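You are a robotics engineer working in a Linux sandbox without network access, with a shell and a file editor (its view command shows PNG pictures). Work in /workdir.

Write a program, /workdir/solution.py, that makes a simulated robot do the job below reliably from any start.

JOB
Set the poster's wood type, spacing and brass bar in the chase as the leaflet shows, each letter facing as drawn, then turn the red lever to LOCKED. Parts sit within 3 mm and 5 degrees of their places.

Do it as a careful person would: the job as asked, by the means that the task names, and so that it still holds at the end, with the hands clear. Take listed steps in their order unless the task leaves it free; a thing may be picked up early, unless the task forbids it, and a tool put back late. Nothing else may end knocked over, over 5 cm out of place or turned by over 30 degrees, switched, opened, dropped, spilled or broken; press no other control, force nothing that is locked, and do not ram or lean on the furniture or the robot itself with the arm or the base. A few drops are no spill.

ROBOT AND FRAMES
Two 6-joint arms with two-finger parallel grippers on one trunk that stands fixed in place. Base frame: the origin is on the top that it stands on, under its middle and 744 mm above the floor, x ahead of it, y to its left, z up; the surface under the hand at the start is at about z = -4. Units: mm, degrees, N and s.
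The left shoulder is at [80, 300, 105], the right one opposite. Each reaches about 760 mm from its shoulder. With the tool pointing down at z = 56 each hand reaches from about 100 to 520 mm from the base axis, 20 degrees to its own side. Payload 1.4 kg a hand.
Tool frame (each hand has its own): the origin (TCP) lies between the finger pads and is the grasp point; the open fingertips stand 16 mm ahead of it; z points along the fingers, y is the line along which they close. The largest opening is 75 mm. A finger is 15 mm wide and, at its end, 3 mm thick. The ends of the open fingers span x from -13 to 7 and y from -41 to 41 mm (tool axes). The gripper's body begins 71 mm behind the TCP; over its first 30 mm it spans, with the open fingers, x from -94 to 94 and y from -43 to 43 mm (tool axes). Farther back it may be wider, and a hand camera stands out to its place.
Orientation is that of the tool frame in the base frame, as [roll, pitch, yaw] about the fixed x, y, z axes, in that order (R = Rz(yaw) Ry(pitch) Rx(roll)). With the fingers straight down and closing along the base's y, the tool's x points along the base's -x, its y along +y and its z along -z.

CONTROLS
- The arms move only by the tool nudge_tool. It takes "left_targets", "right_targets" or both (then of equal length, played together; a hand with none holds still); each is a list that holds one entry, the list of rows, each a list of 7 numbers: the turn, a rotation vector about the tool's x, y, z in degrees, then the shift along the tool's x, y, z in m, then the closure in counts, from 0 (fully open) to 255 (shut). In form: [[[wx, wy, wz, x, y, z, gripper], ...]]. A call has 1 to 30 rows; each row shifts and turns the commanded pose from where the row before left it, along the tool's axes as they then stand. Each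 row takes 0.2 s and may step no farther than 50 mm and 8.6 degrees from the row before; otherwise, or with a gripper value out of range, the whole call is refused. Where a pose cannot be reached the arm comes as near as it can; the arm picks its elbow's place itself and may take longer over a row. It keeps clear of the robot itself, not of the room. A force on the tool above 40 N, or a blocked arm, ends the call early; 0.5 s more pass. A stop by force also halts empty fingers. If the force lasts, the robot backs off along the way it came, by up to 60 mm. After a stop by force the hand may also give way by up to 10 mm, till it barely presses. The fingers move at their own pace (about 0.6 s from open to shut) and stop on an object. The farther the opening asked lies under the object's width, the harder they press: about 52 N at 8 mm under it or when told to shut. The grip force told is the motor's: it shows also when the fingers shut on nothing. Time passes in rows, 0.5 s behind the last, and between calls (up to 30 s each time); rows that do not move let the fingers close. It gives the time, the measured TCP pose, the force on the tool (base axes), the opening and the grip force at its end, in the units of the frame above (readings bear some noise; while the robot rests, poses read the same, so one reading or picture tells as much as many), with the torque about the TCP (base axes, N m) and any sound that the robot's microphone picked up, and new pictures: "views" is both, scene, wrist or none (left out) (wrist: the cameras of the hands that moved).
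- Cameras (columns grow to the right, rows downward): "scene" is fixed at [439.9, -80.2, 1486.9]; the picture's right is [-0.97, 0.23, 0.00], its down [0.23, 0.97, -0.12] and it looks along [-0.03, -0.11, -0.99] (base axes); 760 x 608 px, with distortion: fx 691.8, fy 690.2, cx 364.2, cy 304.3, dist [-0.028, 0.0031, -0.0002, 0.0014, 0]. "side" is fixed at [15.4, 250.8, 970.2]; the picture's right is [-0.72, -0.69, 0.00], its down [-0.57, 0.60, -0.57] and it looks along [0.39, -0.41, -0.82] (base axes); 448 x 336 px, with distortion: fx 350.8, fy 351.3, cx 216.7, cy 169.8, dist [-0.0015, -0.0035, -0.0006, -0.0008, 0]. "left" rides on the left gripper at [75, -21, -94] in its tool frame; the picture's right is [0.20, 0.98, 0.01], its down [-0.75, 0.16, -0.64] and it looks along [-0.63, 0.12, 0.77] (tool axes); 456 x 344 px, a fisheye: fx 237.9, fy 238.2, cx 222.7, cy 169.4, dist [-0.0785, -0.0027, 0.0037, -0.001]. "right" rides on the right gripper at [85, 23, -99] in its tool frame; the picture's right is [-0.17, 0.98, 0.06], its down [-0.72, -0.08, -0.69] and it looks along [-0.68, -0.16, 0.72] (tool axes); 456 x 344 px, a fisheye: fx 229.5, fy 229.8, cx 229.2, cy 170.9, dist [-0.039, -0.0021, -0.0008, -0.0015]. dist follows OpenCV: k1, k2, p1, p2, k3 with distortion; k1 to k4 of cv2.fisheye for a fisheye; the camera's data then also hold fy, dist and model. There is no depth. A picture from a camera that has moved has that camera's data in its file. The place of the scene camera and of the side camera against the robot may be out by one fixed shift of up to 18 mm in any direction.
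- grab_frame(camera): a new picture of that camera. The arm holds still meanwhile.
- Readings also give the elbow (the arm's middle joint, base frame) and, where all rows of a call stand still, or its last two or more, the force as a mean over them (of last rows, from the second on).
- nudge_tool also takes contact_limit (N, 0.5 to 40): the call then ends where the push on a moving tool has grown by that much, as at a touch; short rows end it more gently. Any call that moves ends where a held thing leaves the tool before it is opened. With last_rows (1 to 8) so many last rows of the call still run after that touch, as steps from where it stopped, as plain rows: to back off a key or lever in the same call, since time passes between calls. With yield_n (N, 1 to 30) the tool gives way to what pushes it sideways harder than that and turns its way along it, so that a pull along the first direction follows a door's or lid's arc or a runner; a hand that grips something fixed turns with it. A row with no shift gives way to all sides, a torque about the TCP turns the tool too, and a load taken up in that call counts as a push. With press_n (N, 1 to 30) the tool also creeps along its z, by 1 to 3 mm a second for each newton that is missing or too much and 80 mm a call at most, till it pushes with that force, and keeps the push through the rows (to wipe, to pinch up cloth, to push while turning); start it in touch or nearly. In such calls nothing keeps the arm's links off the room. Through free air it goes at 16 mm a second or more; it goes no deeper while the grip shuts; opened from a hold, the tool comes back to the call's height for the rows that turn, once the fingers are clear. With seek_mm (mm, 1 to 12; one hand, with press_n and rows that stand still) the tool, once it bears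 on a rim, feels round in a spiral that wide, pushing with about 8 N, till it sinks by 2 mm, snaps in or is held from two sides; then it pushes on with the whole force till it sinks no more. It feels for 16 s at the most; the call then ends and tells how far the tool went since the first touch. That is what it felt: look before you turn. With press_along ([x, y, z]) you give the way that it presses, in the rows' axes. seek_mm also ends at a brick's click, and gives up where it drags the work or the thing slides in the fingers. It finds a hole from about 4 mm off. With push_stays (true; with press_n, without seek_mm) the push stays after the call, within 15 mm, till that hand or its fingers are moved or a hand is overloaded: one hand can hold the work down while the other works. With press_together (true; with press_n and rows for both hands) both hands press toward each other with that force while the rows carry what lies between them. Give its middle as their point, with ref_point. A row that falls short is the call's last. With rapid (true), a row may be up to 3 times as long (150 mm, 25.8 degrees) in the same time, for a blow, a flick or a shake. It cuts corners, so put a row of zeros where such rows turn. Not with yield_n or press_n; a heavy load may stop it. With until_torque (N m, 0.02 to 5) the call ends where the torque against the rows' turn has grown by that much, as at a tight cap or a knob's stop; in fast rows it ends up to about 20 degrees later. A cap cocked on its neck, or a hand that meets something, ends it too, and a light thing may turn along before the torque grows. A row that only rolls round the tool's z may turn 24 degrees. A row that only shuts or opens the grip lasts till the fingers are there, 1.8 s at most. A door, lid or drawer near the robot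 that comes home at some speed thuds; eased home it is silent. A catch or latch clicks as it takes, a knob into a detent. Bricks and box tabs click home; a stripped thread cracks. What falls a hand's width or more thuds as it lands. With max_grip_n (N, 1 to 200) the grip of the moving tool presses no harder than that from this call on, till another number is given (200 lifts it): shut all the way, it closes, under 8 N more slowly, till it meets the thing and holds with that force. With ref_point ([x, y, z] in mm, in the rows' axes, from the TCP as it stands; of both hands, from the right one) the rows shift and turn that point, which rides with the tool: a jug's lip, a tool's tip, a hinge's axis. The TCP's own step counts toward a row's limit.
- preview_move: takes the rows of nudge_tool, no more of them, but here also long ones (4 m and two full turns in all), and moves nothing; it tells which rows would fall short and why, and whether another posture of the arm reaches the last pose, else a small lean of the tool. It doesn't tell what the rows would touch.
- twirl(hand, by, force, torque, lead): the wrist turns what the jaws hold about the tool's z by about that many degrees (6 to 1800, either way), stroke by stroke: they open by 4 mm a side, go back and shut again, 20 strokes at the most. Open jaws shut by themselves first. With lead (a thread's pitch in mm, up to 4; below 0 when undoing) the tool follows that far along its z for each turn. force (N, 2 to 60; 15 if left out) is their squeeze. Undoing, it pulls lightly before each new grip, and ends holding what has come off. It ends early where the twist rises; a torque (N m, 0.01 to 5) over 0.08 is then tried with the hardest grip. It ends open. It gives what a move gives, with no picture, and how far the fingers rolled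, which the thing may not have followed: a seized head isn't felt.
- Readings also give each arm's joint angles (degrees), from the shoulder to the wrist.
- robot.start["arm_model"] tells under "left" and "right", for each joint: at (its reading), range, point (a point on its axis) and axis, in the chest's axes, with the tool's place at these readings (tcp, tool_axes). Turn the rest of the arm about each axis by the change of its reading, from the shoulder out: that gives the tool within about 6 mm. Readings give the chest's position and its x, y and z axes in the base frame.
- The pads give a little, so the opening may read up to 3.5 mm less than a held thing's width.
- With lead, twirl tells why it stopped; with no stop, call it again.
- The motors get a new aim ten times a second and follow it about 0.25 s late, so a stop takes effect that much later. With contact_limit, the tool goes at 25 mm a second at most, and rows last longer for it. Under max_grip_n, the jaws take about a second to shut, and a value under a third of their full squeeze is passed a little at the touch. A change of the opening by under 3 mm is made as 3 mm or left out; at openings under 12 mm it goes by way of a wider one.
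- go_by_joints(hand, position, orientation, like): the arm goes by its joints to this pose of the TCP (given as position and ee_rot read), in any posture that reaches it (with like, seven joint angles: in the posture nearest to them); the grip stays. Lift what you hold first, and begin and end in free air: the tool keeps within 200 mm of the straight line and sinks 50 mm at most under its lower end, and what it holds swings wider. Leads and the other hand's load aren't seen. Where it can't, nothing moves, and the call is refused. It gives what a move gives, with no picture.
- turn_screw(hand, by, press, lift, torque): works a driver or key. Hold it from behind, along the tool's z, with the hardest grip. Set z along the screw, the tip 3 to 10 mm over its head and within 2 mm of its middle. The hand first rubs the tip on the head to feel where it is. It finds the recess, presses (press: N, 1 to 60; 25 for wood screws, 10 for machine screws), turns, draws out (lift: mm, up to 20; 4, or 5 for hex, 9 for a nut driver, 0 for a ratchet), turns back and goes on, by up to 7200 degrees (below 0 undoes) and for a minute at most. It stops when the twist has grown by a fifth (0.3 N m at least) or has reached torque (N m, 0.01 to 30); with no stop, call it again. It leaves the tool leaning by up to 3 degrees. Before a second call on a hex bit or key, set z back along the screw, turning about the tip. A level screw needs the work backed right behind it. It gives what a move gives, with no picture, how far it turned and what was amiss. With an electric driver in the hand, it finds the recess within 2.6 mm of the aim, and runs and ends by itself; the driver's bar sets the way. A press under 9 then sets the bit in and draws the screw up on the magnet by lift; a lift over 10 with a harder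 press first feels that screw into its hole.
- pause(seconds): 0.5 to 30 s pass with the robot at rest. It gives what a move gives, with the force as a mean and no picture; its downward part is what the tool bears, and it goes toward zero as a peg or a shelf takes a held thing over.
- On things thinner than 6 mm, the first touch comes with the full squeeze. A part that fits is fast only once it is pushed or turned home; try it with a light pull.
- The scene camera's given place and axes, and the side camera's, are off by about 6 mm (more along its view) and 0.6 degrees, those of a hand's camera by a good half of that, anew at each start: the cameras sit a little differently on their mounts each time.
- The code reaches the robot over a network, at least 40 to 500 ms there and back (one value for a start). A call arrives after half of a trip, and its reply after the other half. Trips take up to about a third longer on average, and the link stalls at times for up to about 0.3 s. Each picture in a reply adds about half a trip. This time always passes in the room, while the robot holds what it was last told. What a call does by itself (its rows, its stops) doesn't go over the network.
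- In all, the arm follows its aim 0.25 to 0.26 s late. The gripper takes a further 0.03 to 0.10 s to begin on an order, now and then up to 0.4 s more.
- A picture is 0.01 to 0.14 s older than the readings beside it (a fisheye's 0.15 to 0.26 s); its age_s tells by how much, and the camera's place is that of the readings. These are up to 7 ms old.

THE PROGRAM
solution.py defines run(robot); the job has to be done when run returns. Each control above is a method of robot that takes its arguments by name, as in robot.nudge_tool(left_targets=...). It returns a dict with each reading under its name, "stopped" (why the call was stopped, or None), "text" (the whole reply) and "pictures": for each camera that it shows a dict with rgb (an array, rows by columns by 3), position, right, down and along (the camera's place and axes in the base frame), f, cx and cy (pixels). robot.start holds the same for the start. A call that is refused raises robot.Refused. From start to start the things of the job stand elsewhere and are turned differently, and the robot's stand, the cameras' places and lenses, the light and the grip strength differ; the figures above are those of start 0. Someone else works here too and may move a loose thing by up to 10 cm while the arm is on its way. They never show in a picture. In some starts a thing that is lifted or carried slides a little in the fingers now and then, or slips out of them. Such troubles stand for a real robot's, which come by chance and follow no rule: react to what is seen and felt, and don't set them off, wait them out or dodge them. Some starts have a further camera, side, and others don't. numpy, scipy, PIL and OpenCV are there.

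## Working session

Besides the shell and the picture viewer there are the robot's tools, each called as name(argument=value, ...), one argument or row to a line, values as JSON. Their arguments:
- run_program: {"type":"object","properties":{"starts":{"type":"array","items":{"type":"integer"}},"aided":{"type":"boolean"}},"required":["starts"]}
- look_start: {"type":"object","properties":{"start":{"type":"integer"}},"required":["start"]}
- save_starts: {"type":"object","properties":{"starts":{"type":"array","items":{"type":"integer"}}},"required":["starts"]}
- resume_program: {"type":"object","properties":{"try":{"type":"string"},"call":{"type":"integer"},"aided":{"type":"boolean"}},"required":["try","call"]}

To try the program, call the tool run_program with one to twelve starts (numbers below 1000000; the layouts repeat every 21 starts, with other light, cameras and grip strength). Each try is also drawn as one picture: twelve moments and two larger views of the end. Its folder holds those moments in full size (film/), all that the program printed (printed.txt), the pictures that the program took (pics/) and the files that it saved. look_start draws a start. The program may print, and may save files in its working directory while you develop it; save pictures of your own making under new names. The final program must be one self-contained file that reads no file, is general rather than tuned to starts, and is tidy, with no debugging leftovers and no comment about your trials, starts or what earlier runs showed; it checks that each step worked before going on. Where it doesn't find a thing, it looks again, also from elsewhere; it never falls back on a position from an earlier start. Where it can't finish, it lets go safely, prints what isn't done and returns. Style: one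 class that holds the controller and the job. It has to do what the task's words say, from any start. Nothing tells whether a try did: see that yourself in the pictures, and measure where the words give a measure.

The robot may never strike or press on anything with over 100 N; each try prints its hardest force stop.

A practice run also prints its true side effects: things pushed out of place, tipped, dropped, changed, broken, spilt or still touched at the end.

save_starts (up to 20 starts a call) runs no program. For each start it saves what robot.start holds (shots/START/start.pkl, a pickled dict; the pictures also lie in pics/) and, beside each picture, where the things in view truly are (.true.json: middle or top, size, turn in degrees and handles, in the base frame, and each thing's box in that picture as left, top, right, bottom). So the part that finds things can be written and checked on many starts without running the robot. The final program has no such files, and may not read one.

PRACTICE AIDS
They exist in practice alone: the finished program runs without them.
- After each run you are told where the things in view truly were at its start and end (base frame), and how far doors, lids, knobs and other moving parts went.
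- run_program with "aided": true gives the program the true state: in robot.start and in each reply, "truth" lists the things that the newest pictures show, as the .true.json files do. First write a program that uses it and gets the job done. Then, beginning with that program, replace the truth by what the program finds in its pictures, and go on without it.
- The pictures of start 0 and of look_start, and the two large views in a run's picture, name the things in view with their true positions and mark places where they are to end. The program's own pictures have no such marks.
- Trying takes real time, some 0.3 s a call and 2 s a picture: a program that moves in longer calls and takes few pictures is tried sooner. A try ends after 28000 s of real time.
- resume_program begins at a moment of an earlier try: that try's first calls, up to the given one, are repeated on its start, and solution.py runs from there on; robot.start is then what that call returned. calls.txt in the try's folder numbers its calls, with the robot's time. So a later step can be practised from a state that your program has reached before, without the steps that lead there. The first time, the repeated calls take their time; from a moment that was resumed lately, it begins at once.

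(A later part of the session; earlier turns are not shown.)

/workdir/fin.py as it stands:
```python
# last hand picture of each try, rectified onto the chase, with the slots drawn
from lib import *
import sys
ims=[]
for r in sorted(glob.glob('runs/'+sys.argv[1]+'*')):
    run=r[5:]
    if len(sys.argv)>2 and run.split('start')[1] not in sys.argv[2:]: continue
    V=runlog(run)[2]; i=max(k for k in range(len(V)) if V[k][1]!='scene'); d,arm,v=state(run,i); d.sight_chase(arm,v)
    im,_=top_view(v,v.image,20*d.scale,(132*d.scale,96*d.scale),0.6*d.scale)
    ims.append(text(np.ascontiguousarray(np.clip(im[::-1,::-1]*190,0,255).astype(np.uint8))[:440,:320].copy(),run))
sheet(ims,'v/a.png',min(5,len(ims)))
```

```bash
cd /workdir && sed -n 350,700p src/p6_job.py; cat src/p9_tail.py
```

```text
        if fit and unmoved and fit.misfit < min(0.2, 0.65 * unmoved.misfit):
            slid = between(inv(part.seat), inv(fit.pose) @ tool) * (1, 0, 1, 0, 1, 0)
            if norm(slid[:3]) > 3.5 or norm(slid[3:]) > 6 * DEG:
                part.seat = inv(twist(slid)) @ part.seat

    def let_go(self, arm, rest, gap):
        """Opens the fingers from a part that is down, and lifts the hand."""
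        part = arm.load
        self.relax(arm)
        part.pose = rest
        part.pose, arm.load = self.grounded(self.tool(arm) @ part.seat, part), None
        self.loose.append(part)
        self.grip(arm, min(arm.width + 1 + 2 * gap, WIDEST))
        self.rise(arm, HOVER + 8)

    def put_down(self, arm, rest):
        part = arm.load
        self.travel(arm, shift(z=HOVER) @ rest @ inv(part.seat))
        self.sight_load(arm, self.look(arm))
        try:
            self.settle(arm, shift(z=8) @ rest @ inv(part.seat), within=3)
        except RuntimeError:
            self.places = self.places[norm(self.places - rest[:2, 3], axis=1) > 70]
            raise
        self.line(arm, shift(z=-7) @ rest @ inv(part.seat), pace=2, force=(0, 0, 0))
        self.let_go(arm, rest, 7)

    def stand_up(self, arm, grip):
        part, place = arm.load, self.righting(arm.load, arm, grip.seat)
        if place is None:
            raise RuntimeError(f'there is no place to stand the {part.kind} up')
        self.put_down(arm, place)
        part.kind = FALLEN[part.kind]
        part.pose[2, 3] = (HALF[part.kind][2] - BED) * self.scale
        self.inspect(*self.look_at(part.pose[:3, 3]), part)

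    def height(self, arm):
        """How far the highest corner of the load's foot is over the bed."""
        return box_corners((self.tool(arm) @ arm.load.seat, self.box(arm.load)[1]))[:4, 2].max()

    def squeeze_in(self, arm, slot, entry, touch, rest):
        """Slides a line's last piece off the top of the wall into the gap, with a wiggle if it hangs."""
        hold = inv(arm.load.seat)
        for push, wiggle in ((3, (0,)), (4, (2, -2, 0)), (5, (-3, 3, 0))):
            self.line(arm, entry @ hold, pace=3, force=(0, 0, 0))
            for angle in wiggle:
                self.line(arm, touch @ turn(z=angle * DEG) @ hold, pace=2, force=(0, push * slot.side, 0))
            self.line(arm, shift(z=-5) @ rest @ hold, pace=2, force=(0, 2.5 * slot.side, 0))
            if self.height(arm) < 4.5:
                return
            self.line(arm, shift(z=4) @ touch @ hold, force=(0, 0, 0))

    def insert(self, arm, slot):
        """Lays the held part in the chase, up against its neighbour."""
        part, (entry, touch, rest) = arm.load, self.way_in(slot)
        part.seat = max(self.seats(part.kind, part.seat), key=lambda seat: sum(
            self.admits(slot, arm, seat, gap) for gap in (-1, 1.5)))
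        self.travel(arm, self.plain_ground(arm, shift(z=HOVER + rest[2, 3] - entry[2, 3]) @ entry @ inv(part.seat)))
        view, seat = self.look(arm), part.seat
        self.sight_chase(arm, view)
        self.sight_load(arm, view)
        if part.seat is not seat and not self.admits(slot, arm, part.seat, -1):
            raise RuntimeError(f'the {part.kind} has slid too far in the fingers')
        hold, sideways = inv(part.seat), slot.side * (entry[1, 3] != touch[1, 3])
        self.settle(arm, shift(z=34 + rest[2, 3] - entry[2, 3]) @ entry @ hold, within=2)
        self.settle(arm, entry @ hold, within=1.2 if slot.last else 1.5)
        if slot.last and slot.before:
            self.squeeze_in(arm, slot, shift(z=-6) @ entry, shift(z=-6) @ touch, rest)
        else:
            if part.kind in STRIPS:
                self.line(arm, shift(z=-5) @ entry @ hold, pace=3, force=(0, 0, 0))
            if sideways:
                self.line(arm, touch @ hold, pace=2, force=(0, 3 * sideways, 0))
            self.line(arm, shift(z=-5) @ rest @ hold, pace=2, force=(0, 1.5 * sideways, 0))
        if self.height(arm) > (4.5 if slot.last else 7):
            raise RuntimeError(f'the {part.kind} does not go down')
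        self.let_go(arm, rest, 4)
        slot.part = self.loose.pop()
        if sideways and slot.before:
            slot.before.part.pose[1, 3] = slot.before.pose[1, 3]
        if slot.last and part.kind not in GLYPH:
            above = self.tool(arm)
            for side in (-slot.side, slot.side)[:2 - bool(slot.before)]:
                self.sweep(slot, side)
            self.travel(arm, above)
        arm.opening = WIDEST
        self.check(arm, self.look(arm), [slot])

    def sight_slots(self, arm, view, slots):
        """Sees where the parts of these slots lie; gives the first slot whose part seems to be missing."""
        sighted, view.doubt = self.sight_chase(arm, view), 0.5
        for slot in slots:
            fit = self.refit(view, slot.part)
            if fit and fit.shown > 0.5 and fit.misfit < 0.3:
                slot.part.pose = self.grounded(fit.pose, slot.part)
            elif sighted and fit and fit.shown > 0.6 and fit.misfit > 0.6:
                return slot
        return None

    def check(self, arm, view, slots):
        """Makes sure of the parts in these slots. From one that is missing on, they have to be set anew."""
        missing = self.sight_slots(arm, view, slots)
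        for yaws in ((0, 30, 60), (-45, -75, 180)):
            missing = missing and self.sight_slots(*self.look_at(missing.part.pose[:3, 3], yaws), [missing])
        if missing:
            slots = list(itertools.dropwhile(lambda slot: slot is not missing, slots))
            self.loose += [slot.part for slot in slots[1:]]
            for slot in slots:
                slot.part, slot.home = None, False
            self.take_in(view)
            raise RuntimeError(f'the {missing.kind} is not in its place')

    def carry(self, parts, slot=None):
        """Carries one of these parts to the slot or to a handier place; tells whether any could be taken."""
        for part in parts:
            plan = len(part.failed) < 3 and self.plan(part, slot)
            if plan:
                arm, grip, place = plan
                self.pick(arm, part, grip)
                self.rise(arm)
                if place is not None:
                    self.put_down(arm, place)
                elif part.kind in FALLEN:
                    self.stand_up(arm, grip)
                else:
                    self.insert(arm, slot)
                return True
        return False

    def make_room(self, part):
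        """Carries a part's nearest neighbour away; tells whether there was one to take."""
        middle = part.pose[:3, 3]
        near = [other for other in self.loose if other is not part and box_distance(middle, self.box(other)) < 90]
        if near:
            self.places = self.places[norm(self.places - middle[:2], axis=1) > 160]
        return self.carry(sorted(near, key=lambda other: box_distance(middle, self.box(other))))

    def slide(self, part):
        """Drags or shoves a part, or makes room first if that would not help; tells whether there was a way."""
        means, middle = [(self.plan_drag, self.drag), (self.plan_shove, self.shove)], part.pose[:3, 3]
        cramped = any(norm(self.from_foot(arm, middle)[:2]) < BODY_ZONE for arm in self.arms)
        for planner, action in means[::-1] if (cramped + len(part.failed) // 2) % 2 else means:
            plan = planner(part)
            if plan:
                arm, hold, step = plan
                now, then = self.unhandiness(part, [arm], np.array([middle, middle + step]))
                if then < now - 15 or not self.make_room(part):
                    action(part, arm, hold, step)
                return True
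        return False

    def move(self, parts, slot=None):
        """Brings one of these parts to the slot, or else a step nearer to it."""
        part = parts[0]
        if self.carry(parts, slot) or any(map(self.slide, parts)) or part.sure and self.make_room(part):
            return
        part.failed.append(None)
        if len(part.failed) > 2:
            self.shun(part)
        else:
            self.inspect(*self.look_at(part.pose[:3, 3]), part)
        raise RuntimeError(f'the {part.kind} cannot be taken')

    def poise(self, arm, tool):
        """Brings the shut fingertips down to a pose in or by the chase, from just over the type."""
        up = shift(z=22 * self.scale + 9 - apply(tool, finger_points(0))[..., 2].min())
        way = between(self.tool(arm), up @ tool)
        if norm(way[:3]) > 90 or norm(way[3:]) > 25 * DEG:
            self.travel(arm, shift(z=HOVER) @ tool)
        self.settle(arm, up @ tool, within=3.5)
        self.settle(arm, tool, within=3)
        return up

    def sweep(self, slot, side):
        """Runs the fingertips in over a side wall, just above a low part: an end that lies on the wall slides off."""
        part, step = slot.part, shift(y=-side * 42)
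        spot = np.array([part.pose[0, 3], side * (INNER[1] * self.scale + 26), 2 * self.box(part)[1][2] + 5])
        if clearance(spot, [self.box(other) for other in self.loose]) < 10:
            return
        arm, tool = self.stance(spot, (np.pi / 2, -np.pi / 2), 0)
        self.poise(arm, tool)
        self.line(arm, step @ tool, pace=4, force=(0, 0, 0))
        if norm(apply(self.tool(arm), PAD) - apply(step @ tool, PAD)) > 10:
            self.loose.append(part)
            slot.part = None
            raise RuntimeError(f'the {part.kind} is caught on the wall')
        self.rise(arm)

    def push(self, slot, across):
        """Pushes a part toward the far wall with the shut fingertips, which feel where it comes to rest."""
        part, half, edge = slot.part, self.box(slot.part)[1], INNER[1] * self.scale - 13
        spot = np.array([part.pose[0, 3] - half[1] - 10, np.clip(part.pose[1, 3] + across, -edge, edge), 6])
        if clearance(np.linspace(spot, spot + (20, 0, 0), 5), self.lever_boxes()[1:]) < 12:
            spot[2] = CAM_TOP * self.scale + 3.5
        arm, tool = self.stance(spot, (np.pi / 2, -np.pi / 2), 0)
        up = self.poise(arm, tool)
        length = slot.pose[0, 3] - half[1] - 2 - spot[0]
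        self.line(arm, shift(length) @ tool, pace=4, force=(4, 0, 0))
        gone = (apply(self.tool(arm), PAD) - apply(tool, PAD))[0]
        if gone < length + 6:
            part.pose[0, 3] = slot.pose[0, 3] + min(gone - length, 0)
            gone -= 6
            self.line(arm, shift(gone) @ tool, pace=3)
        self.line(arm, shift(gone) @ up @ tool)

    def push_home(self, line):
        for slot in line:
            for across in () if slot.home else (35, -35) if slot.kind in STRIPS else (0,):
                self.push(slot, across * self.scale)
        self.check(*self.look_at(line[0].pose[:3, 3] * (1, 0, 0), (0, 30, -30, 180)), line)
        for slot in line:
            if not self.lies_square(slot):
                self.sight_slots(*self.look_at(slot.pose[:3, 3], self.random.uniform(0, 360, 2)), [slot])
            slot.home = self.lies_square(slot)

    @staticmethod
    def lies_square(slot):
        miss = between(slot.pose, slot.part.pose)
        return abs(miss[1]) < 3.5 and abs(wrap(miss[5], np.pi)) < 5 * DEG

    def sight_lever(self):
        arm, view = self.look_at(apply(self.lever_pose(self.lever), (20 * self.scale, 0, 0)))
        self.sight_chase(arm, view, 3)
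        angles = np.arange(90, 275) * DEG
        spokes = np.linspace(16, 32, 9)[:, None, None] * np.c_[np.cos(angles), np.sin(angles)]
        rgb = sample(view.image, pixels(view, at_height(PIVOT + spokes, LEVER_TOP - 4) * self.scale))
        red = ((rgb[..., 0] - rgb[..., 1]) / (rgb.sum(2) + 0.1)).mean(0)
        if red.max() < 0.08:
            raise RuntimeError('the lever is not in sight')
        self.lever = np.average(angles, weights=np.maximum(red - red.max() / 2, 0))

    def turn_lever(self):
        """Grips the lever and turns it toward LOCKED, harder where it resists, as far as its stop."""
        self.sight_lever()
        angles, best = np.arange(self.lever, LOCKED + 20 * DEG, 10 * DEG), (1, None, None)
        for tilt, arm, side in itertools.product(TILTS, self.arms, (np.pi, 0)):
            hold = shift(26 * self.scale, 0, 10.5 * self.scale) @ turn(z=side) @ upright(tilt)
            span = len(list(itertools.takewhile(lambda a: self.reaches(arm, self.lever_pose(a) @ hold, 22), angles)))
            best = max(best, (span, arm, hold), key=lambda option: option[0])
        span, arm, hold = best
        if arm is None:
            raise RuntimeError('the lever is out of reach')
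        tool = self.lever_pose(self.lever) @ hold
        arm.opening = 22
        self.travel(arm, shift(z=HOVER) @ tool)
        self.settle(arm, shift(z=15) @ tool, within=2.5)
        self.settle(arm, tool)
        self.grip(arm, 0)
        effort = 0
        while effort <= (3 if self.lever > LOCKED - 8 * DEG else 12) and self.lever < angles[span - 1] - 5 * DEG:
            before, goal = self.lever, min(self.lever + 15 * DEG, angles[span - 1])
            self.line(arm, self.lever_pose(goal) @ hold, force=effort * self.lever_pose(before)[:3, 1],
                      torque=(0, 0, 25 * effort))
            pad = apply(self.tool(arm) @ inv(hold), (26 * self.scale, 0, 14 * self.scale))[:2] - PIVOT * self.scale
            self.lever = np.arctan2(pad[1], pad[0]) % (2 * np.pi)
            say('LEVER', self.lever / DEG, yaw_of(self.tool(arm) @ inv(hold)) % (2 * np.pi) / DEG, norm(pad), effort)
            effort += 3 * (self.lever - before < 3 * DEG)
        self.relax(arm)
        self.grip(arm, 22)
        self.rise(arm)
        self.sight_lever()
        self.locked = self.lever > LOCKED - (6 if effort > 3 else 2) * DEG

    # ----------------------------------------------------------------- job

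    def recover(self):
        """Gets the hands empty and up after a step that went wrong."""
        for arm in self.arms:
            if arm.parked:
                continue
            self.relax(arm)
            lost = arm.load and arm.width < arm.load.width - 6
            if lost:
                arm.load = None
            if not arm.load and arm.opening == 0 and arm.width > 3:
                self.grip(arm, min(arm.width + 10, WIDEST))
            self.rise(arm)
            if arm.load:
                hold = inv(arm.load.seat)
                place = next((pose for pose in self.free_places(arm.load, [arm]) if self.reaches(arm, pose @ hold, WIDEST)), None)
                if place is None:
                    raise RuntimeError(f'there is no place to lay the {arm.load.kind}')
                self.put_down(arm, place)
            if lost:
                self.survey()

    def next_step(self):
        strays = [part for part in self.loose
                  if part.kind in FALLEN or (np.abs(part.pose[:2, 3]) < INNER * self.scale).all()]
        if strays:
            return self.move(strays)
        for line in self.lines:
            for slot in line:
                if not slot.part:
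                    return self.move(self.find(slot.kind), slot)
            if not all(slot.home for slot in line):
                return self.push_home(line)
        return self.turn_lever()

    def progress(self):
        return sum(bool(slot.part) + slot.home for slot in self.slots)

    def work(self):
        best, tries, trouble = 0, 0, None
        while not self.locked:
            try:
                if trouble:
                    self.recover()
                trouble = None
                self.next_step()
            except (RuntimeError, self.robot.Refused) as error:
                trouble = error
                say('TROUBLE', error)
            best, tries = (self.progress(), 0) if self.progress() > best else (best, tries + 1)
            if tries > 19:
                raise RuntimeError(trouble or 'a step does not succeed')

    def give_up_load(self, arm):
        """Lowers the load where the hand is until it bears on something, and lets go."""
        for _ in range(30):
            goal = shift(z=-8) @ self.tool(arm)
            self.line(arm, goal, pace=2, force=(0, 0, 0))
            if self.tool(arm)[2, 3] - goal[2, 3] > 6:
                break
        self.let_go(arm, arm.load.pose, 7)

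    def run(self):
        try:
            self.find_workplace()
            self.lay_out()
            self.survey()
            self.work()
        except (RuntimeError, self.robot.Refused) as error:
            undone = ', '.join(slot.kind for slot in self.slots if not slot.home) if self.slots else 'all parts'
            print(f'Stopped: {error}. Not set: {undone or "none"}. The lever is not locked.')
        with contextlib.suppress(RuntimeError, self.robot.Refused):
            self.recover()
        for arm in self.arms:
            with contextlib.suppress(RuntimeError, self.robot.Refused):
                if arm.load:
                    self.give_up_load(arm)
                self.park(arm)



def run(robot):
    Typesetter(robot).run()
```

```bash
cd /workdir && ./lg.sh 030_308 1066 1162 210; cat lg.sh; cat t_i.py
```

```text
1066 mv r 4 (-46.5 -55.5 49.4 y90.1 t0.2) [1.51 0.02 0.11] e114 w 0.0 [0.6, 0.1, -2.2] 
1066 PUSHED M -0.6 z 1.8
1067 mv r 2 (-45.8 -54.9 58.5 y90.2 t0.6) [0.8 0.58 0.89] e113 w 74.8 [0.3, -1.0, -1.5] 
1069 mv r 11 (20.1 24.8 72.5 y30.7 t0.2) [-1.36 0.93 0.03] e76 w 74.8 [-0.7, -0.4, -0.4] 
1070 mv r 2 T (20.4 24.6 72.4 y30.7 t0.2) [0.32 -0.17 -0.1 ] e76 w 74.8 [-1.7, -1.6, -0.2] 
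1070 look 85 right
1070 edges chase_edges 93 1.00 [-0.28 0.37 -0.42] [-0.08 0.08 -0.11]
1070 refit 9 [-3.43 -1.95 0.02] [-0.37 0.07 5.38] mis 0.35 hue 0.48 shown 0.84 BAD
1070 refit narrow [4.14 -0.07 -0.01] [-0.03 -0. 0.62] mis 0.08 hue 0.60 shown 0.32 BAD
1070 refit Y [1.85 -0.84 -0.36] [-1.07 0.23 -0.15] mis 0.06 hue 0.03 shown 0.89 ok
1070 refit A [1.41 -0.87 -0.53] [-1.69 0.61 0.97] mis 0.14 hue 0.14 shown 0.95 ok
1070 refit M [2.78 2.32 -1.12] [-0.01 0.89 -0.89] mis 0.13 hue 0.12 shown 0.90 ok
1070 PLAN bar (38.9 240.5 2.1 y100.8 t0.0) ('left', 2, 0, 10, '1.5', array([-12.45, 0. , 17.21]), False) 0.2s t 1496.6
1072 mv r 24 (-350.4 -487.0 112.9 y-112.5 t1.7) [-1.31 0.63 -0.97] e92 w 74.8 [-1.6, -3.3, -0.1] 
1075 mv l 46 (37.2 258.7 57.7 y-78.5 t9.9) [0.65 1.47 -1.24] e95 w 29.8 [3.1, -0.1, 1.5] 
1076 mv l 2 T (37.2 258.2 57.2 y-78.5 t10.0) [-0.05 -0.5 -0.5 ] e95 w 29.8 [0.8, -0.1, 1.5] 
1076 look 86 left
1076 refit bar [-1.05 -2.29 -1.21] [0.06 -1.65 0.25] mis 0.09 hue 0.06 shown 1.00 ok
1076 take_in 1 gone new
1076 INSPECT bar (38.9 240.5 2.1 y101.1 t0.0) fix [-2.45 0.6 1.21]
1077 mv l 4 (36.0 255.9 35.2 y-78.8 t10.0) [0.07 0.46 0.36] e99 w 29.8 [-0.5, -0.6, 1.3] 
1078 mv l 3 (35.8 256.2 18.0 y-78.8 t10.0) [-0.17 0.74 1.15] e101 w 29.8 [0.2, 0.4, 1.2] 
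1079 mv l 3 T (35.5 256.1 17.0 y-78.9 t10.1) [-0.2 0.1 -0.99] e102 w 13.2 [-0.7, 0.2, 0.7] 
1080 mv l 6 (38.8 254.4 61.9 y-79.0 t10.7) [3.8 -0.14 -2.93] e95 w 0.0 [0.0, 0.1, -2.3] stopped in row 5 (left hand): the held thing left the tool; the commanded pose is now the measured one stopped in row 5 (l
1080 TROUBLE stopped in row 5 (left hand): the held thing left the tool; the commanded pose is now the measured one
1081 mv l 1 T (39.1 254.5 62.6 y-78.9 t10.6) [-0.12 -0.94 0.69] e95 w 0.0 [0.1, 1.3, -2.1] 
1084 mv l 46 (-468.1 599.2 118.3 y124.5 t1.5) [1.89 -0.32 -0.89] e92 w 0.0 [0.6, 0.1, 0.0] 
1086 mv r 1 (-350.0 -488.4 114.1 y-112.6 t1.7) [-0.56 -0.99 0.22] e92 w 74.8 [0.9, 0.2, -2.3] 
1087 look 87 scene
1087 take_in 1 gone new bar(28.2 238.4 2.1 y98.5 t0.0)
1087 PLAN bar (28.2 238.4 2.1 y98.5 t0.0) ('left', 2, 0, 10, '1.5', array([-12.45, 0. , 17.21]), False) 0.3s t 1535.2
1090 mv l 46 (24.6 257.2 56.0 y-80.6 t9.9) [-1.9 2.01 -2.91] e99 w 29.0 [1.2, -0.6, 0.8] 
1091 mv l 2 T (24.6 256.8 55.9 y-80.7 t9.9) [0.04 -0.4 -0.1 ] e99 w 29.0 [-0.1, -0.4, 0.0] 
1091 look 88 left
1091 refit bar [1.68 -1.81 2.92] [1.38 -4.21 0.61] mis 0.07 hue 0.05 shown 1.00 ok
1091 take_in 1 gone new
1091 INSPECT bar (28.2 238.4 2.1 y99.2 t0.0) fix [-1.54 -1.93 -2.92]
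1092 mv l 3 (25.4 254.7 34.1 y-80.8 t9.8) [-0.34 1.22 -0.78] e102 w 29.0 [0.8, 1.4, 0.7] 
1093 mv l 3 (25.1 253.8 17.2 y-80.9 t10.0) [-0.67 0.38 0.37] e104 w 29.0 [0.0, -0.6, 0.7] 
1094 mv l 3 T (25.4 253.7 16.5 y-80.8 t10.0) [0.32 -0.16 -0.79] e104 w 15.5 [-0.3, 1.0, 3.5] 
1095 mv l 6 (25.6 253.0 63.5 y-80.9 t10.0) [0.43 0.22 -0.85] e96 w 15.5 [0.3, -0.2, -4.2] 
1097 mv l 10 (24.0 172.8 84.5 y-83.8 t9.7) [105.83 165.47 18.4 ] e84 w 0.0 [-1.0, -0.3, -0.2] stopped in row 4 (left hand): the held thing left the tool; the commanded pose is now the measured one stopped in ro
1097 TROUBLE stopped in row 4 (left hand): the held thing left the tool; the commanded pose is now the measured one
1098 mv l 1 T (23.8 172.4 84.7 y-83.9 t9.6) [-0.17 -0.43 0.19] e84 w 0.0 [-0.1, 0.6, -1.8] 
1101 mv l 48 (-465.9 597.6 116.3 y124.8 t1.2) [1.68 -1.24 -1.72] e93 w 0.0 [-0.9, 1.3, 1.2] 
1103 mv r 1 (-350.6 -486.4 112.5 y-112.6 t1.7) [-1.25 1.04 -1.36] e92 w 74.8 [-0.6, -1.4, 0.9] 
1104 look 89 scene
1104 take_in 1 gone new bar(32.8 208.8 2.1 y94.2 t0.0)
1104 PLAN bar (32.8 208.8 2.1 y94.2 t0.0) ('left', 2, 0, 10, '1.5', array([-12.45, 0. , 17.21]), False) 0.3s t 1574.2
1107 mv l 48 (30.6 226.2 56.6 y-85.3 t9.6) [-1.7 0.55 -2.27] e94 w 29.0 [-0.1, -0.6, 0.8] 
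1108 mv l 2 T (30.4 225.7 56.2 y-85.4 t9.6) [-0.25 -0.53 -0.42] e94 w 29.0 [0.3, 1.2, 0.5] 
1108 look 90 left
1108 refit bar [1.75 -0.56 5.41] [0.88 -2.31 0.4 ] mis 0.07 hue 0.05 shown 1.00 ok
1108 take_in 1 gone new
1108 INSPECT bar (32.8 208.8 2.1 y94.6 t0.0) fix [-0.43 -1.78 -5.41]
1109 mv l 3 (31.1 224.1 33.9 y-85.5 t9.6) [0.12 1.45 -0.96] e97 w 29.0 [0.4, 0.1, 1.5] 
1110 mv l 3 (30.1 224.7 16.0 y-85.4 t9.7) [-1.24 1.16 -0.87] e100 w 29.0 [0.4, -0.5, 1.5] 
1111 mv l 1 (30.9 225.4 15.7 y-85.1 t9.9) [-0.65 1.48 -1.16] e100 w 29.0 [-2.1, 1.2, -0.4] 
1112 mv l 1 (31.7 224.8 16.4 y-85.2 t9.9) [-0.29 -0.33 -0.48] e99 w 29.0 [-2.3, 1.2, -0.6] 
1113 mv l 3 T (31.9 224.9 16.7 y-85.3 t9.9) [0.2 0.01 0.31] e99 w 15.5 [-1.3, 0.0, 1.3] 
1114 mv l 7 (32.4 224.8 64.3 y-85.5 t9.7) [0.95 1.16 -0.25] e91 w 15.5 [-3.3, 0.9, -4.5] 
1116 mv l 9 (-81.2 7.9 66.2 y-89.9 t3.4) [-0.22 -0.58 -0.28] e61 w 15.5 [-2.7, 5.7, -5.7] 
1117 mv l 2 T (-82.1 6.9 66.6 y-90.0 t3.5) [-0.92 -1.01 0.39] e61 w 15.5 [-0.4, 3.7, -2.9] 
1117 look 91 left
1117 edges chase_edges 101 0.95 [-0.62 0.38 1.08] [-0.02 -0.17 0.27]
1117 LOAD bar [0. 0. 0. 0. 0. 0.] w 2.0
1118 mv l 5 (-54.1 20.8 57.5 y-90.1 t2.8) [0.54 -0.29 -0.94] e62 w 15.5 [-1.3, 1.9, -3.2] 
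1119 mv l 1 (-53.1 23.4 58.4 y-90.0 t2.6) [-0.23 1.04 -0.05] e62 w 15.5 [-0.5, 0.4, -4.2] 
1120 mv l 3 (-52.5 22.3 39.6 y-90.1 t3.0) [-0.64 -0.79 -2.24] e66 w 15.5 [-0.4, -0.6, -3.0] 
1121 mv l 1 (-52.8 23.1 41.7 y-90.0 t2.7) [-0.12 0.67 -0.14] e65 w 15.5 [-0.8, 1.9, -3.9] 
1122 mv l 2 T (-52.2 21.6 38.4 y-90.0 t3.2) [0.59 -0.75 1.59] e66 w 15.5 [0.0, -0.9, -1.4] 
1123 mv l 5 T (-52.9 9.6 40.7 y-90.2 t3.9) [1.05 5.94 1.94] e61 w 15.5 [-3.2, 7.0, -4.3] 
1124 mv l 10 T (-53.3 11.5 27.1 y-90.4 t10.2) [0.7 2.96 7.99] e75 w 15.2 [1.2, -2.3, 1.5] 
1124 TROUBLE the bar does not go down
1125 mv l 1 T (-53.1 11.8 27.5 y-90.4 t10.1) [-0.21 -0.03 0.4 ] e75 w 15.2 [0.8, -1.2, -3.1] 
1126 mv l 5 (-53.6 12.3 64.4 y-90.4 t10.0) [-0.9 0.17 -0.43] e68 w 15.2 [-0.1, 0.8, -4.4] 
1128 mv l 12 (-16.7 175.0 59.6 y-0.4 t9.8) [-0.11 0.73 0.94] e98 w 15.2 [2.6, -2.0, -2.3] 
1129 mv l 2 T (-16.6 175.1 59.7 y-0.4 t9.8) [0.09 0.11 0.1 ] e98 w 15.2 [2.5, -1.8, -1.5] 
1129 look 92 left
1129 LOAD bar [0. 0. 0. 0. 0. 0.] w 1.7
1130 mv l 5 (-15.3 176.1 25.4 y-0.0 t10.0) [0.84 1.09 0.65] e104 w 15.2 [-0.3, -0.8, -2.8] 
1131 mv l 8 T (-15.3 176.2 21.4 y0.1 t10.2) [-0.05 -0.07 11.65] e105 w 15.2 [1.1, -1.2, 8.4] 
1131 DOWN bar [0.88 1.24 4.75] [-0.09 -0.28 0.14]
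1132 mv l 1 T (-15.4 176.0 22.4 y0.1 t10.2) [0.01 -0.11 1. ] e105 w 15.2 [1.1, -1.0, -1.1] 
1133 mv l 3 T (-15.4 176.0 22.3 y0.1 t10.2) [0.1 0. 0.91] e105 w 30.2 [0.8, 0.3, -0.5] 
1134 mv l 6 (-15.5 175.4 66.7 y0.1 t10.4) [0.54 0.34 0.07] e98 w 30.2 [-0.3, 0.2, -0.6] 
1134 PLAN bar (0.8 176.0 2.1 y0.1 t0.0) ('right', 2, 0, 0, '0.8', array([22.5 , 0. , 13.75]), False) 0.3s t 1629.7
1136 mv l 24 (-466.5 597.6 114.9 y125.5 t1.4) [1.07 -1.29 -3.11] e93 w 30.2 [0.9, -1.6, 0.0] 
1140 mv r 62 (-19.6 177.5 61.0 y179.3 t1.0) [0.61 2.37 3.14] e63 w 29.2 [-3.3, -3.3, -1.5] 
1141 mv r 2 T (-20.1 177.8 61.2 y179.4 t1.0) [-0.53 0.25 0.19] e63 w 29.2 [-1.4, -2.9, -0.5] 
1141 look 93 right
1141 edges chase_edges 83 0.92 [0.95 -0.48 0.08] [0.07 0.24 0.1 ]
1141 refit bar [-9.15 -0.42 -7.42] [-0.64 -0.7 -1.55] mis 0.18 hue 0.10 shown 1.00 ok
1141 take_in 1 gone new
1141 INSPECT bar (-8.3 175.5 2.1 y-1.5 t0.0) fix [-0.01 -1.72 6.93]
1142 mv r 5 (-28.9 174.5 33.5 y178.7 t0.1) [1.93 -1.57 -0.35] e71 w 29.2 [0.5, -2.2, 0.1] 
1143 mv r 3 (-28.9 175.1 18.9 y178.8 t0.6) [1.98 -1.01 3.09] e74 w 29.2 [0.6, -0.1, 1.4] 
1144 mv r 1 (-29.1 175.2 17.9 y178.7 t0.3) [1.69 -0.95 2.11] e74 w 29.2 [-1.6, -3.9, 0.3] 
1145 mv r 1 (-30.7 175.9 17.7 y178.5 t0.1) [0.13 -0.21 1.9 ] e73 w 29.2 [-2.1, -4.4, -0.6] 
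1146 mv r 3 T (-31.4 175.8 18.2 y178.6 t0.1) [-0.7 -0.07 0.5 ] e73 w 15.8 [-1.0, -3.3, 0.7] 
1146 TROUBLE the fingers did not close on the bar
1147 mv r 1 T (-31.3 175.5 18.4 y178.7 t0.1) [0.55 -0.55 0.22] e73 w 15.8 [-1.8, -3.3, -1.8] 
1148 mv r 3 T (-31.3 175.5 18.2 y178.6 t0.1) [0.66 -0.64 0.02] e73 w 25.8 [-2.1, -2.2, -1.0] 
1149 mv r 5 (-31.0 175.5 54.2 y178.7 t0.5) [1.04 -0.37 -3.34] e66 w 25.8 [-0.1, 1.4, -0.9] 
1149 PLAN bar (-8.3 175.5 2.1 y-1.5 t0.0) ('right', 0, 0, 0, '0.8', array([-21.5 , 0. , 13.75]), False) 0.2s t 1667.0
1151 mv r 25 (-31.6 177.2 59.7 y-1.1 t0.1) [-1.08 0.73 1.85] e41 w 29.8 [-5.0, -5.7, -1.7] 
1152 mv r 2 T (-31.6 177.3 59.9 y-1.1 t0.2) [-0.01 0.1 0.19] e42 w 29.8 [-3.6, -3.1, -1.5] 
1152 look 94 right
1152 edges chase_edges 66 0.76 [0.95 0.42 -0.61] [-0.01 0.04 -0.08]
1152 refit bar [2.39 0.28 2.19] [0.99 0.78 0.6 ] mis 0.13 hue 0.09 shown 1.00 ok
1152 take_in 1 gone new
1152 INSPECT bar (-4.6 175.6 2.1 y-0.8 t0.0) fix [0.17 1.12 -0.41]
1153 mv r 4 (-26.9 176.8 33.1 y-1.2 t0.2) [-0.85 0.8 -0.75] e48 w 29.8 [2.8, 3.5, 0.5] 
1154 mv r 3 (-26.8 177.1 16.3 y-1.2 t0.1) [-1.04 1.29 0.44] e52 w 29.8 [2.3, 2.4, -0.8] 
1155 mv r 3 T (-26.9 177.2 14.9 y-1.3 t0.2) [-0.19 0.19 -1.34] e53 w 15.8 [2.1, 4.4, 1.3] 
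1155 TROUBLE the fingers did not close on the bar
1156 mv r 1 T (-27.3 176.8 14.5 y-1.3 t0.1) [-0.46 -0.34 -0.49] e54 w 15.8 [-3.4, -4.7, 0.3] 
1157 mv r 3 T (-27.3 177.2 14.4 y-1.2 t0.2) [-0.8 0.12 -0.5 ] e54 w 25.8 [1.9, 2.3, 1.0] 
1158 mv r 6 (-28.2 176.4 58.1 y-1.1 t0.5) [-0.79 -0.8 0.44] e43 w 25.8 [-2.1, -3.0, -1.7] 
1158 PLAN bar (-4.6 175.6 2.1 y-0.8 t0.0) ('right', 2, 0, 0, '2.8', array([22.5 , 0. , 13.75]), False) 0.2s t 1684.9
1160 mv r 25 (-23.6 175.3 53.6 y178.7 t0.4) [2.14 -0.03 -4.3 ] e64 w 29.8 [1.3, 2.4, 1.1] 
1161 mv r 2 T (-23.7 175.5 53.5 y178.7 t0.5) [-0.12 0.18 -0.1 ] e64 w 29.8 [2.0, 0.7, 0.5] 
1161 look 95 right
1161 edges chase_edges 77 0.87 [0.75 -0.54 0.21] [0.04 0.28 0.02]
1161 refit bar [-10.85 0.78 -12.51] [-0.73 -1.01 -1.54] mis 0.20 hue 0.12 shown 1.00 ok
1161 take_in 1 gone new
1161 INSPECT bar (-15.4 176.6 2.1 y-2.4 t0.0) fix [-0.08 -1.56 11.96]
1161 TROUBLE the bar does not lie as it seemed to
1162 mv r 1 T (-23.8 173.5 65.2 y178.9 t0.8) [0.26 -0.58 -0.19] e64 w 29.8 [-1.8, -3.9, -1.8] 
#!/bin/bash
# lg.sh run_start from to : compact log
awk -v a=$2 -v b=$3 '$1>=a && $1<=b' runs/${1/_/_start}/log.txt | sed -E 's/ dq \[[^]]*\] bias \[[^]]*\]//; s/ +/ /g; s/\[ /[/g' | cut -c1-${4:-150}
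from lib import *
from PIL import Image
import sys
run=sys.argv[1].replace('_','_start'); ims=[]
for i in map(int,sys.argv[2:]):
    d,arm,v=state(run,i); im=show(v,d.loose,1,False); text(im,str(i),(5,15),(255,0,0)); ims.append(im)
while len(ims)%3: ims.append(ims[0]*0)
Image.fromarray(np.vstack([np.hstack(ims[k:k+3]) for k in range(0,len(ims),3)])).save('v/a.png')
```

```bash
cd /workdir && grep -h "TROUBLE.*held thing" -c runs/0[12][0-9]_start*/log.txt runs/030*/log.txt 2>/dev/null | sort | uniq -c; for f in runs/0*/log.txt; do grep -H "^[0-9]* mv.*held thing" $f | sed -E 's/ dq \[[^]]*\] bias \[[^]]*\]//; s/ +/ /g' | cut -c1-130; done; ./lg.sh 030_309 655 1400 170 | grep -v " mv \| refit \| edges " | head -70
```

```text
     95 0
      7 1
      4 2
658 look 39 left
658 PLAN P (162.4 -191.8 6.4 y-6.9 t0.0) ('right', 3, 0, 0, '0.0', array([0.5 , 0. , 14.95]), '(-25.0 -150.0 6.4 y120.0 t0.0)') 1.0s t 895.2
664 look 40 right
664 take_in 13 gone new P(145.0 -247.2 6.4 y-9.7 t0.0)
664 TROUBLE the P is not where it was
665 PLAN P (145.0 -247.2 6.4 y-9.7 t0.0) ('right', 1, 0, 0, '0.0', array([0.5 , 0. , 14.95]), '(-25.0 -150.0 6.4 y-150.0 t0.0)') 0.6s t 917.7
668 look 41 right
668 take_in 13 gone new
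668 INSPECT P (145.0 -247.2 6.4 y-8.4 t0.0) fix [0.83 0.36 0.19]
677 look 42 right
677 LOAD P [0. 0. 0. 0. 0. 0.] w -0.8
679 DOWN P [0.67 0.68 -2.22] [0.08 0.19 0.29]
682 PLAN P (-25.3 -151.2 6.4 y-149.8 t0.0) ('right', 2, 0, 10, '1.0', array([1.55, 0. , 15.95]), False) 0.4s t 952.8
685 look 43 right
685 take_in 13 gone new
685 INSPECT P (-26.1 -151.0 6.4 y-148.7 t0.0) fix [0.02 0.2 1.21]
692 look 44 right
692 LOAD P [0. 0. 0. 0. 0. 0.] w -0.6
700 DOWN P [0.63 -3.5 0.18] [-0.53 0.02 0.15]
704 look 45 right
714 PUSHED narrow -0.4 z 3.8
722 PUSHED T -0.7 z 4.7
727 PUSHED N -0.1 z 5.9
732 PUSHED I -0.2 z 4.7
738 PUSHED R -0.1 z 4.1
743 PUSHED P -0.1 z 4.2
747 look 46 left
747 PLAN reglet (107.3 -244.7 2.0 y90.6 t0.0) ('right', 0, 0, 10, '1.0', array([1.35, 0. , 14.81]), False) 0.3s t 1075.0
754 look 47 right
754 take_in 12 gone new
754 INSPECT reglet (107.3 -244.7 2.0 y90.4 t0.0) fix [0.5 -0.14 -1.18]
761 look 48 right
761 LOAD reglet [0. 0. 0. 0. 0. 0.] w -0.9
769 DOWN reglet [1.71 3.53 1.08] [0.64 0.64 -0.45]
793 look 49 right
804 PUSHED reglet 0.2 z 4.2
809 PUSHED reglet 0.6 z 4.1
813 look 50 left
815 PLAN F (-141.9 131.1 6.4 y-76.5 t0.0) ('left', 0, 0, 0, '0.0', array([0.5 , 0. , 14.95]), False) 1.6s t 1229.3
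818 look 51 left
818 take_in 11 gone new
818 INSPECT F (-141.2 131.2 6.4 y-77.9 t0.0) fix [1.41 -0.8 1.28]
825 look 52 left
825 LOAD F [0. 0. 0. 0. 0. 0.] w -0.6
830 DOWN F [0.66 -0.7 -1.09] [-0.14 -0.49 -0.14]
834 look 53 left
834 PLAN A (-13.4 274.3 6.4 y8.1 t0.0) ('left', 0, 0, 0, '0.0', array([0.5 , 0. , 14.95]), False) 0.2s t 1265.9
837 look 54 left
837 take_in 10 gone new
837 INSPECT A (-13.4 274.3 6.4 y7.2 t0.0) fix [0. -2.77 0.95]
844 look 55 left
844 LOAD A [0. 0. 0. 0. 0. 0.] w -0.6
849 DOWN A [2.03 0. -0.58] [-0.34 -0.59 0.06]
853 look 56 left
920 PLAN I (-165.5 -285.4 6.4 y2.8 t0.0) ('right', 1, 0, 0, '0.0', array([0.5 , 0. , 14.95]), '(-75.0 -150.0 6.4 y-0.0 t0.0)') 27.8s t 1348.6
923 look 57 right
923 take_in 9 gone new
923 INSPECT I (-165.5 -285.4 6.4 y3.5 t0.0) fix [0.83 2.87 0.15]
930 look 58 right
930 LOAD I [0. 0. 0. 0. 0. 0.] w -0.8
932 DOWN I [-0.04 -0.09 -1.09] [-0.18 0.04 0.06]
935 PLAN I (-75.4 -150.4 6.4 y-0.0 t0.0) ('left', 0, 0, 0, '0.0', array([0.5 , 0. , 14.95]), False) 0.2s t 1378.5
942 look 59 left
942 take_in 9 gone new
942 INSPECT I (-74.4 -149.0 6.4 y0.8 t0.0) fix [1.25 0.83 0.72]
951 look 60 left
951 LOAD I [0. 0. 0. 0. 0. 0.] w -0.8
955 DOWN I [1.07 0.11 -2.55] [0.06 -0.23 -0.09]
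959 look 61 left
959 PLAN R (146.9 246.1 6.4 y113.0 t0.0) ('left', 0, 0, 0, '0.0', array([0.5 , 0. , 14.95]), False) 0.2s t 1432.6
```

```bash
cd /workdir && sed -n 192,262p src/p5_class.py; cat j_top.py; cat build.sh; python3 fin.py 030; grep -h SEEN runs/030*/log.txt | cut -c1-100 | tail -30
```

```text
    def room(self, arm, q, things, opening=WIDEST):
        """How far the arm with its load stays from tall things and from itself, and how low it comes."""
        tool, joints = self.posture(arm, q)
        camera, wrist = arm.mount[:3, 3], np.array(WRIST) + (0, 0, 30)
        hand = [(finger_points(opening)[:, 1::2].reshape(-1, 3), 0), (np.linspace(camera, wrist, 6), 8), ([camera], 18),
                (list(itertools.product((-78, -44, -10), (-29, 0, 29), (-86,))), 17), ([wrist + (0, 0, 20)], 35)]
        if arm.load:
            hand.append((dense(box_corners((arm.load.seat, HALF[arm.load.kind] * self.scale)), 5), 0))
        balls = [(apply(tool, points), radius) for points, radius in hand]
        in_hand = sum(len(points) for points, _ in balls)
        balls += [(np.linspace(joints[2], joints[3], 6), 40), (joints[4:], 40)]
        points = np.vstack([points for points, _ in balls])
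        radii = np.concatenate([[radius] * len(points) for points, radius in balls])
        upper_arm, heights = np.linspace(joints[1], joints[2], 12), points[:, 2] - radii
        gaps = [box_distance(points, box) - radii for box in things]
        gaps += [norm(points[:in_hand, None] - upper_arm, axis=-1).min(1) - radii[:in_hand] - 38, heights[radii > 0] - 12]
        return min(gap.min() for gap in gaps), heights.min()

    @staticmethod
    def from_foot(arm, points):
        return apply(inv(arm.base), points) - arm.chain.point[0]

    def reaches(self, arm, tool, opening, margin=4):
        """Whether the tool can come down to that pose from above. Near its own body the robot has the last word."""
        ahead, aside, _ = self.from_foot(arm, tool[:3, 3])
        if np.hypot(ahead, aside) > 650:
            return False
        stops, things = [None], self.tall_things()
        for pose in (shift(z=HOVER) @ tool, tool):
            stops.append(self.solve(arm, pose, stops[-1]))
            if stops[-1] is None or stops[-1][2] < STRETCHED or self.room(arm, stops[-1], things, opening)[0] < margin:
                return False
        if ahead > BODY_ZONE:
            return True
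        self.make_way(arm)
        stops += [self.solve(arm, shift(-4, y, -4) @ tool, stops[-1], margin=0) for y in (-4, 4)]
        return all(q is not None for q in stops[1:]) and bool(self.route(arm, stops[1], opening, 20, stops[2:]))

    def arc(self, arm, stops):
        """A path through joint positions on which the tool rides a little higher than at the stops."""
        path = []
        for a, b in zip(stops, stops[1:]):
            start, end = (forward(arm.chain, q)[:3, 3] for q in (a, b))
            n = int(max(norm(b - a) / (7 * DEG), norm(end - start) / 30)) + 1
            for t in np.arange(1, n) / n:
                q = a + (b - a) * t
                tool, points, axes = links(arm.chain, q)
                rise = np.cross(axes, tool[:3, 3] - points)[:, 2] * (0, 1, 1, 0, 0, 0)
                height = start[2] + (end[2] - start[2]) * t + min(12, 6 * n * min(t, 1 - t))
                path.append(q + rise * max(height - tool[2, 3], 0) / (rise @ rise))
            path.append(b)
        return path

    def clear_paths(self, arm, goal, opening, margin):
        """Paths to the goal that touch nothing: direct, or by way of folded postures."""
        things = self.tall_things()
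        ends = np.min([self.room(arm, q, things, opening) for q in (arm.q, goal)], 0)
        need = np.minimum(ends - (1, 3), (margin, HOVER - 8))
        swing = np.array([1, 0, 0, 0, 0, 1])
        here, there = FOLDED + swing * arm.q, FOLDED + swing * goal
        detours = ([here + (there - here) * t + self.random.uniform(-1, 1, 6) * (0.5, 0.3, 0.3, 0.15, 0.3, 1)
                    for t in np.sort(self.random.uniform(size=1 + k % 2))] for k in range(80))
        for vias in itertools.chain([[], [there], [here], [here, there]], detours):
            path = self.arc(arm, [arm.q, *(in_range(arm.chain, via, 0.1) for via in vias), goal])
            if all((self.room(arm, q, things, opening) >= need).all() for q in path[::-1]):
                yield path

    def route(self, arm, goal, opening, margin, beyond=()):
        """A clear path that the robot accepts too, along with what is to come beyond it; or None. The robot
        judges by the fingers as they stand, so near its body they are set first."""
        near = self.from_foot(arm, self.posture(arm, goal)[0][:3, 3])[0] < BODY_ZONE
def job(d):
    work = d.work
    def rigged():
        for n, kind in enumerate(['I', 'T', 'I', 'P', 'N']):
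            try:
                ways = [(p, *w) for p in d.loose if p.kind == kind and d.from_foot(d.arms[0], p.pose[:3, 3])[0] > 170 for w in itertools.islice((w for w in d.ways_to_take(p, (0,)) if w[1].side % 2 == 0 and abs(w[1].tilt) > 25), 1)]
                if not ways: continue
                part, arm, grip = ways[0]
                d.pick(arm, part, grip); d.rise(arm)
                half = d.box(part)[1]; tipped = turn(y=np.sign(grip.seat[2, 0]) * 61 * DEG)
                tipped = shift(z=np.abs(tipped[2, :3]) @ half - half[2]) @ tipped
                inside = [shift(10, 0, half[2]) @ turn(z=a) for a in d.random.uniform(0, 6.28, 12)] if n == 1 else []
                place = next((pose @ tipped for pose in itertools.chain(inside, d.free_places(part, [arm])) if d.reaches(arm, pose @ tipped @ inv(grip.seat), WIDEST)), None)
                if place is None: d.recover(); continue
                d.put_down(arm, place); say('TOPPLED', kind, P(place))
            except RuntimeError as e:
                say('RIG', e); d.recover()
        d.survey()
        d.lines = d.lines[:1]; d.turn_lever = lambda: setattr(d, 'locked', True)
        work()
    d.work = rigged
    d.run()
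#!/bin/bash
cd /workdir; cat src/p*.py dev.py "$@" > solution.py; python3 -m py_compile solution.py
python3 chk.py
857 SEEN 121.89018126417756
1024 SEEN 239.359308831892
766 SEEN 120.83124106299444
791 SEEN 238.83634201516267
892 SEEN 121.97536748603389
913 SEEN 239.41449930079312
734 SEEN 120.7441899518534
820 SEEN 239.0276820510925
779 SEEN 122.05255010979394
868 SEEN 239.79976566383857
854 SEEN 122.55357818221846
889 SEEN 238.62502727383426
866 SEEN 121.89353470535714
891 SEEN 240.00104067387835
1229 SEEN 120.7541679586456
1253 SEEN 238.81082632130483
1636 SEEN 120.74479577379088
1661 SEEN 236.40277634117325
1664 SEEN 236.26214303841266
1679 SEEN 239.50159014630535
825 SEEN 122.31375552216309
846 SEEN 239.849482732164
829 SEEN 128.90595469327164
852 SEEN 238.60456696279533
```

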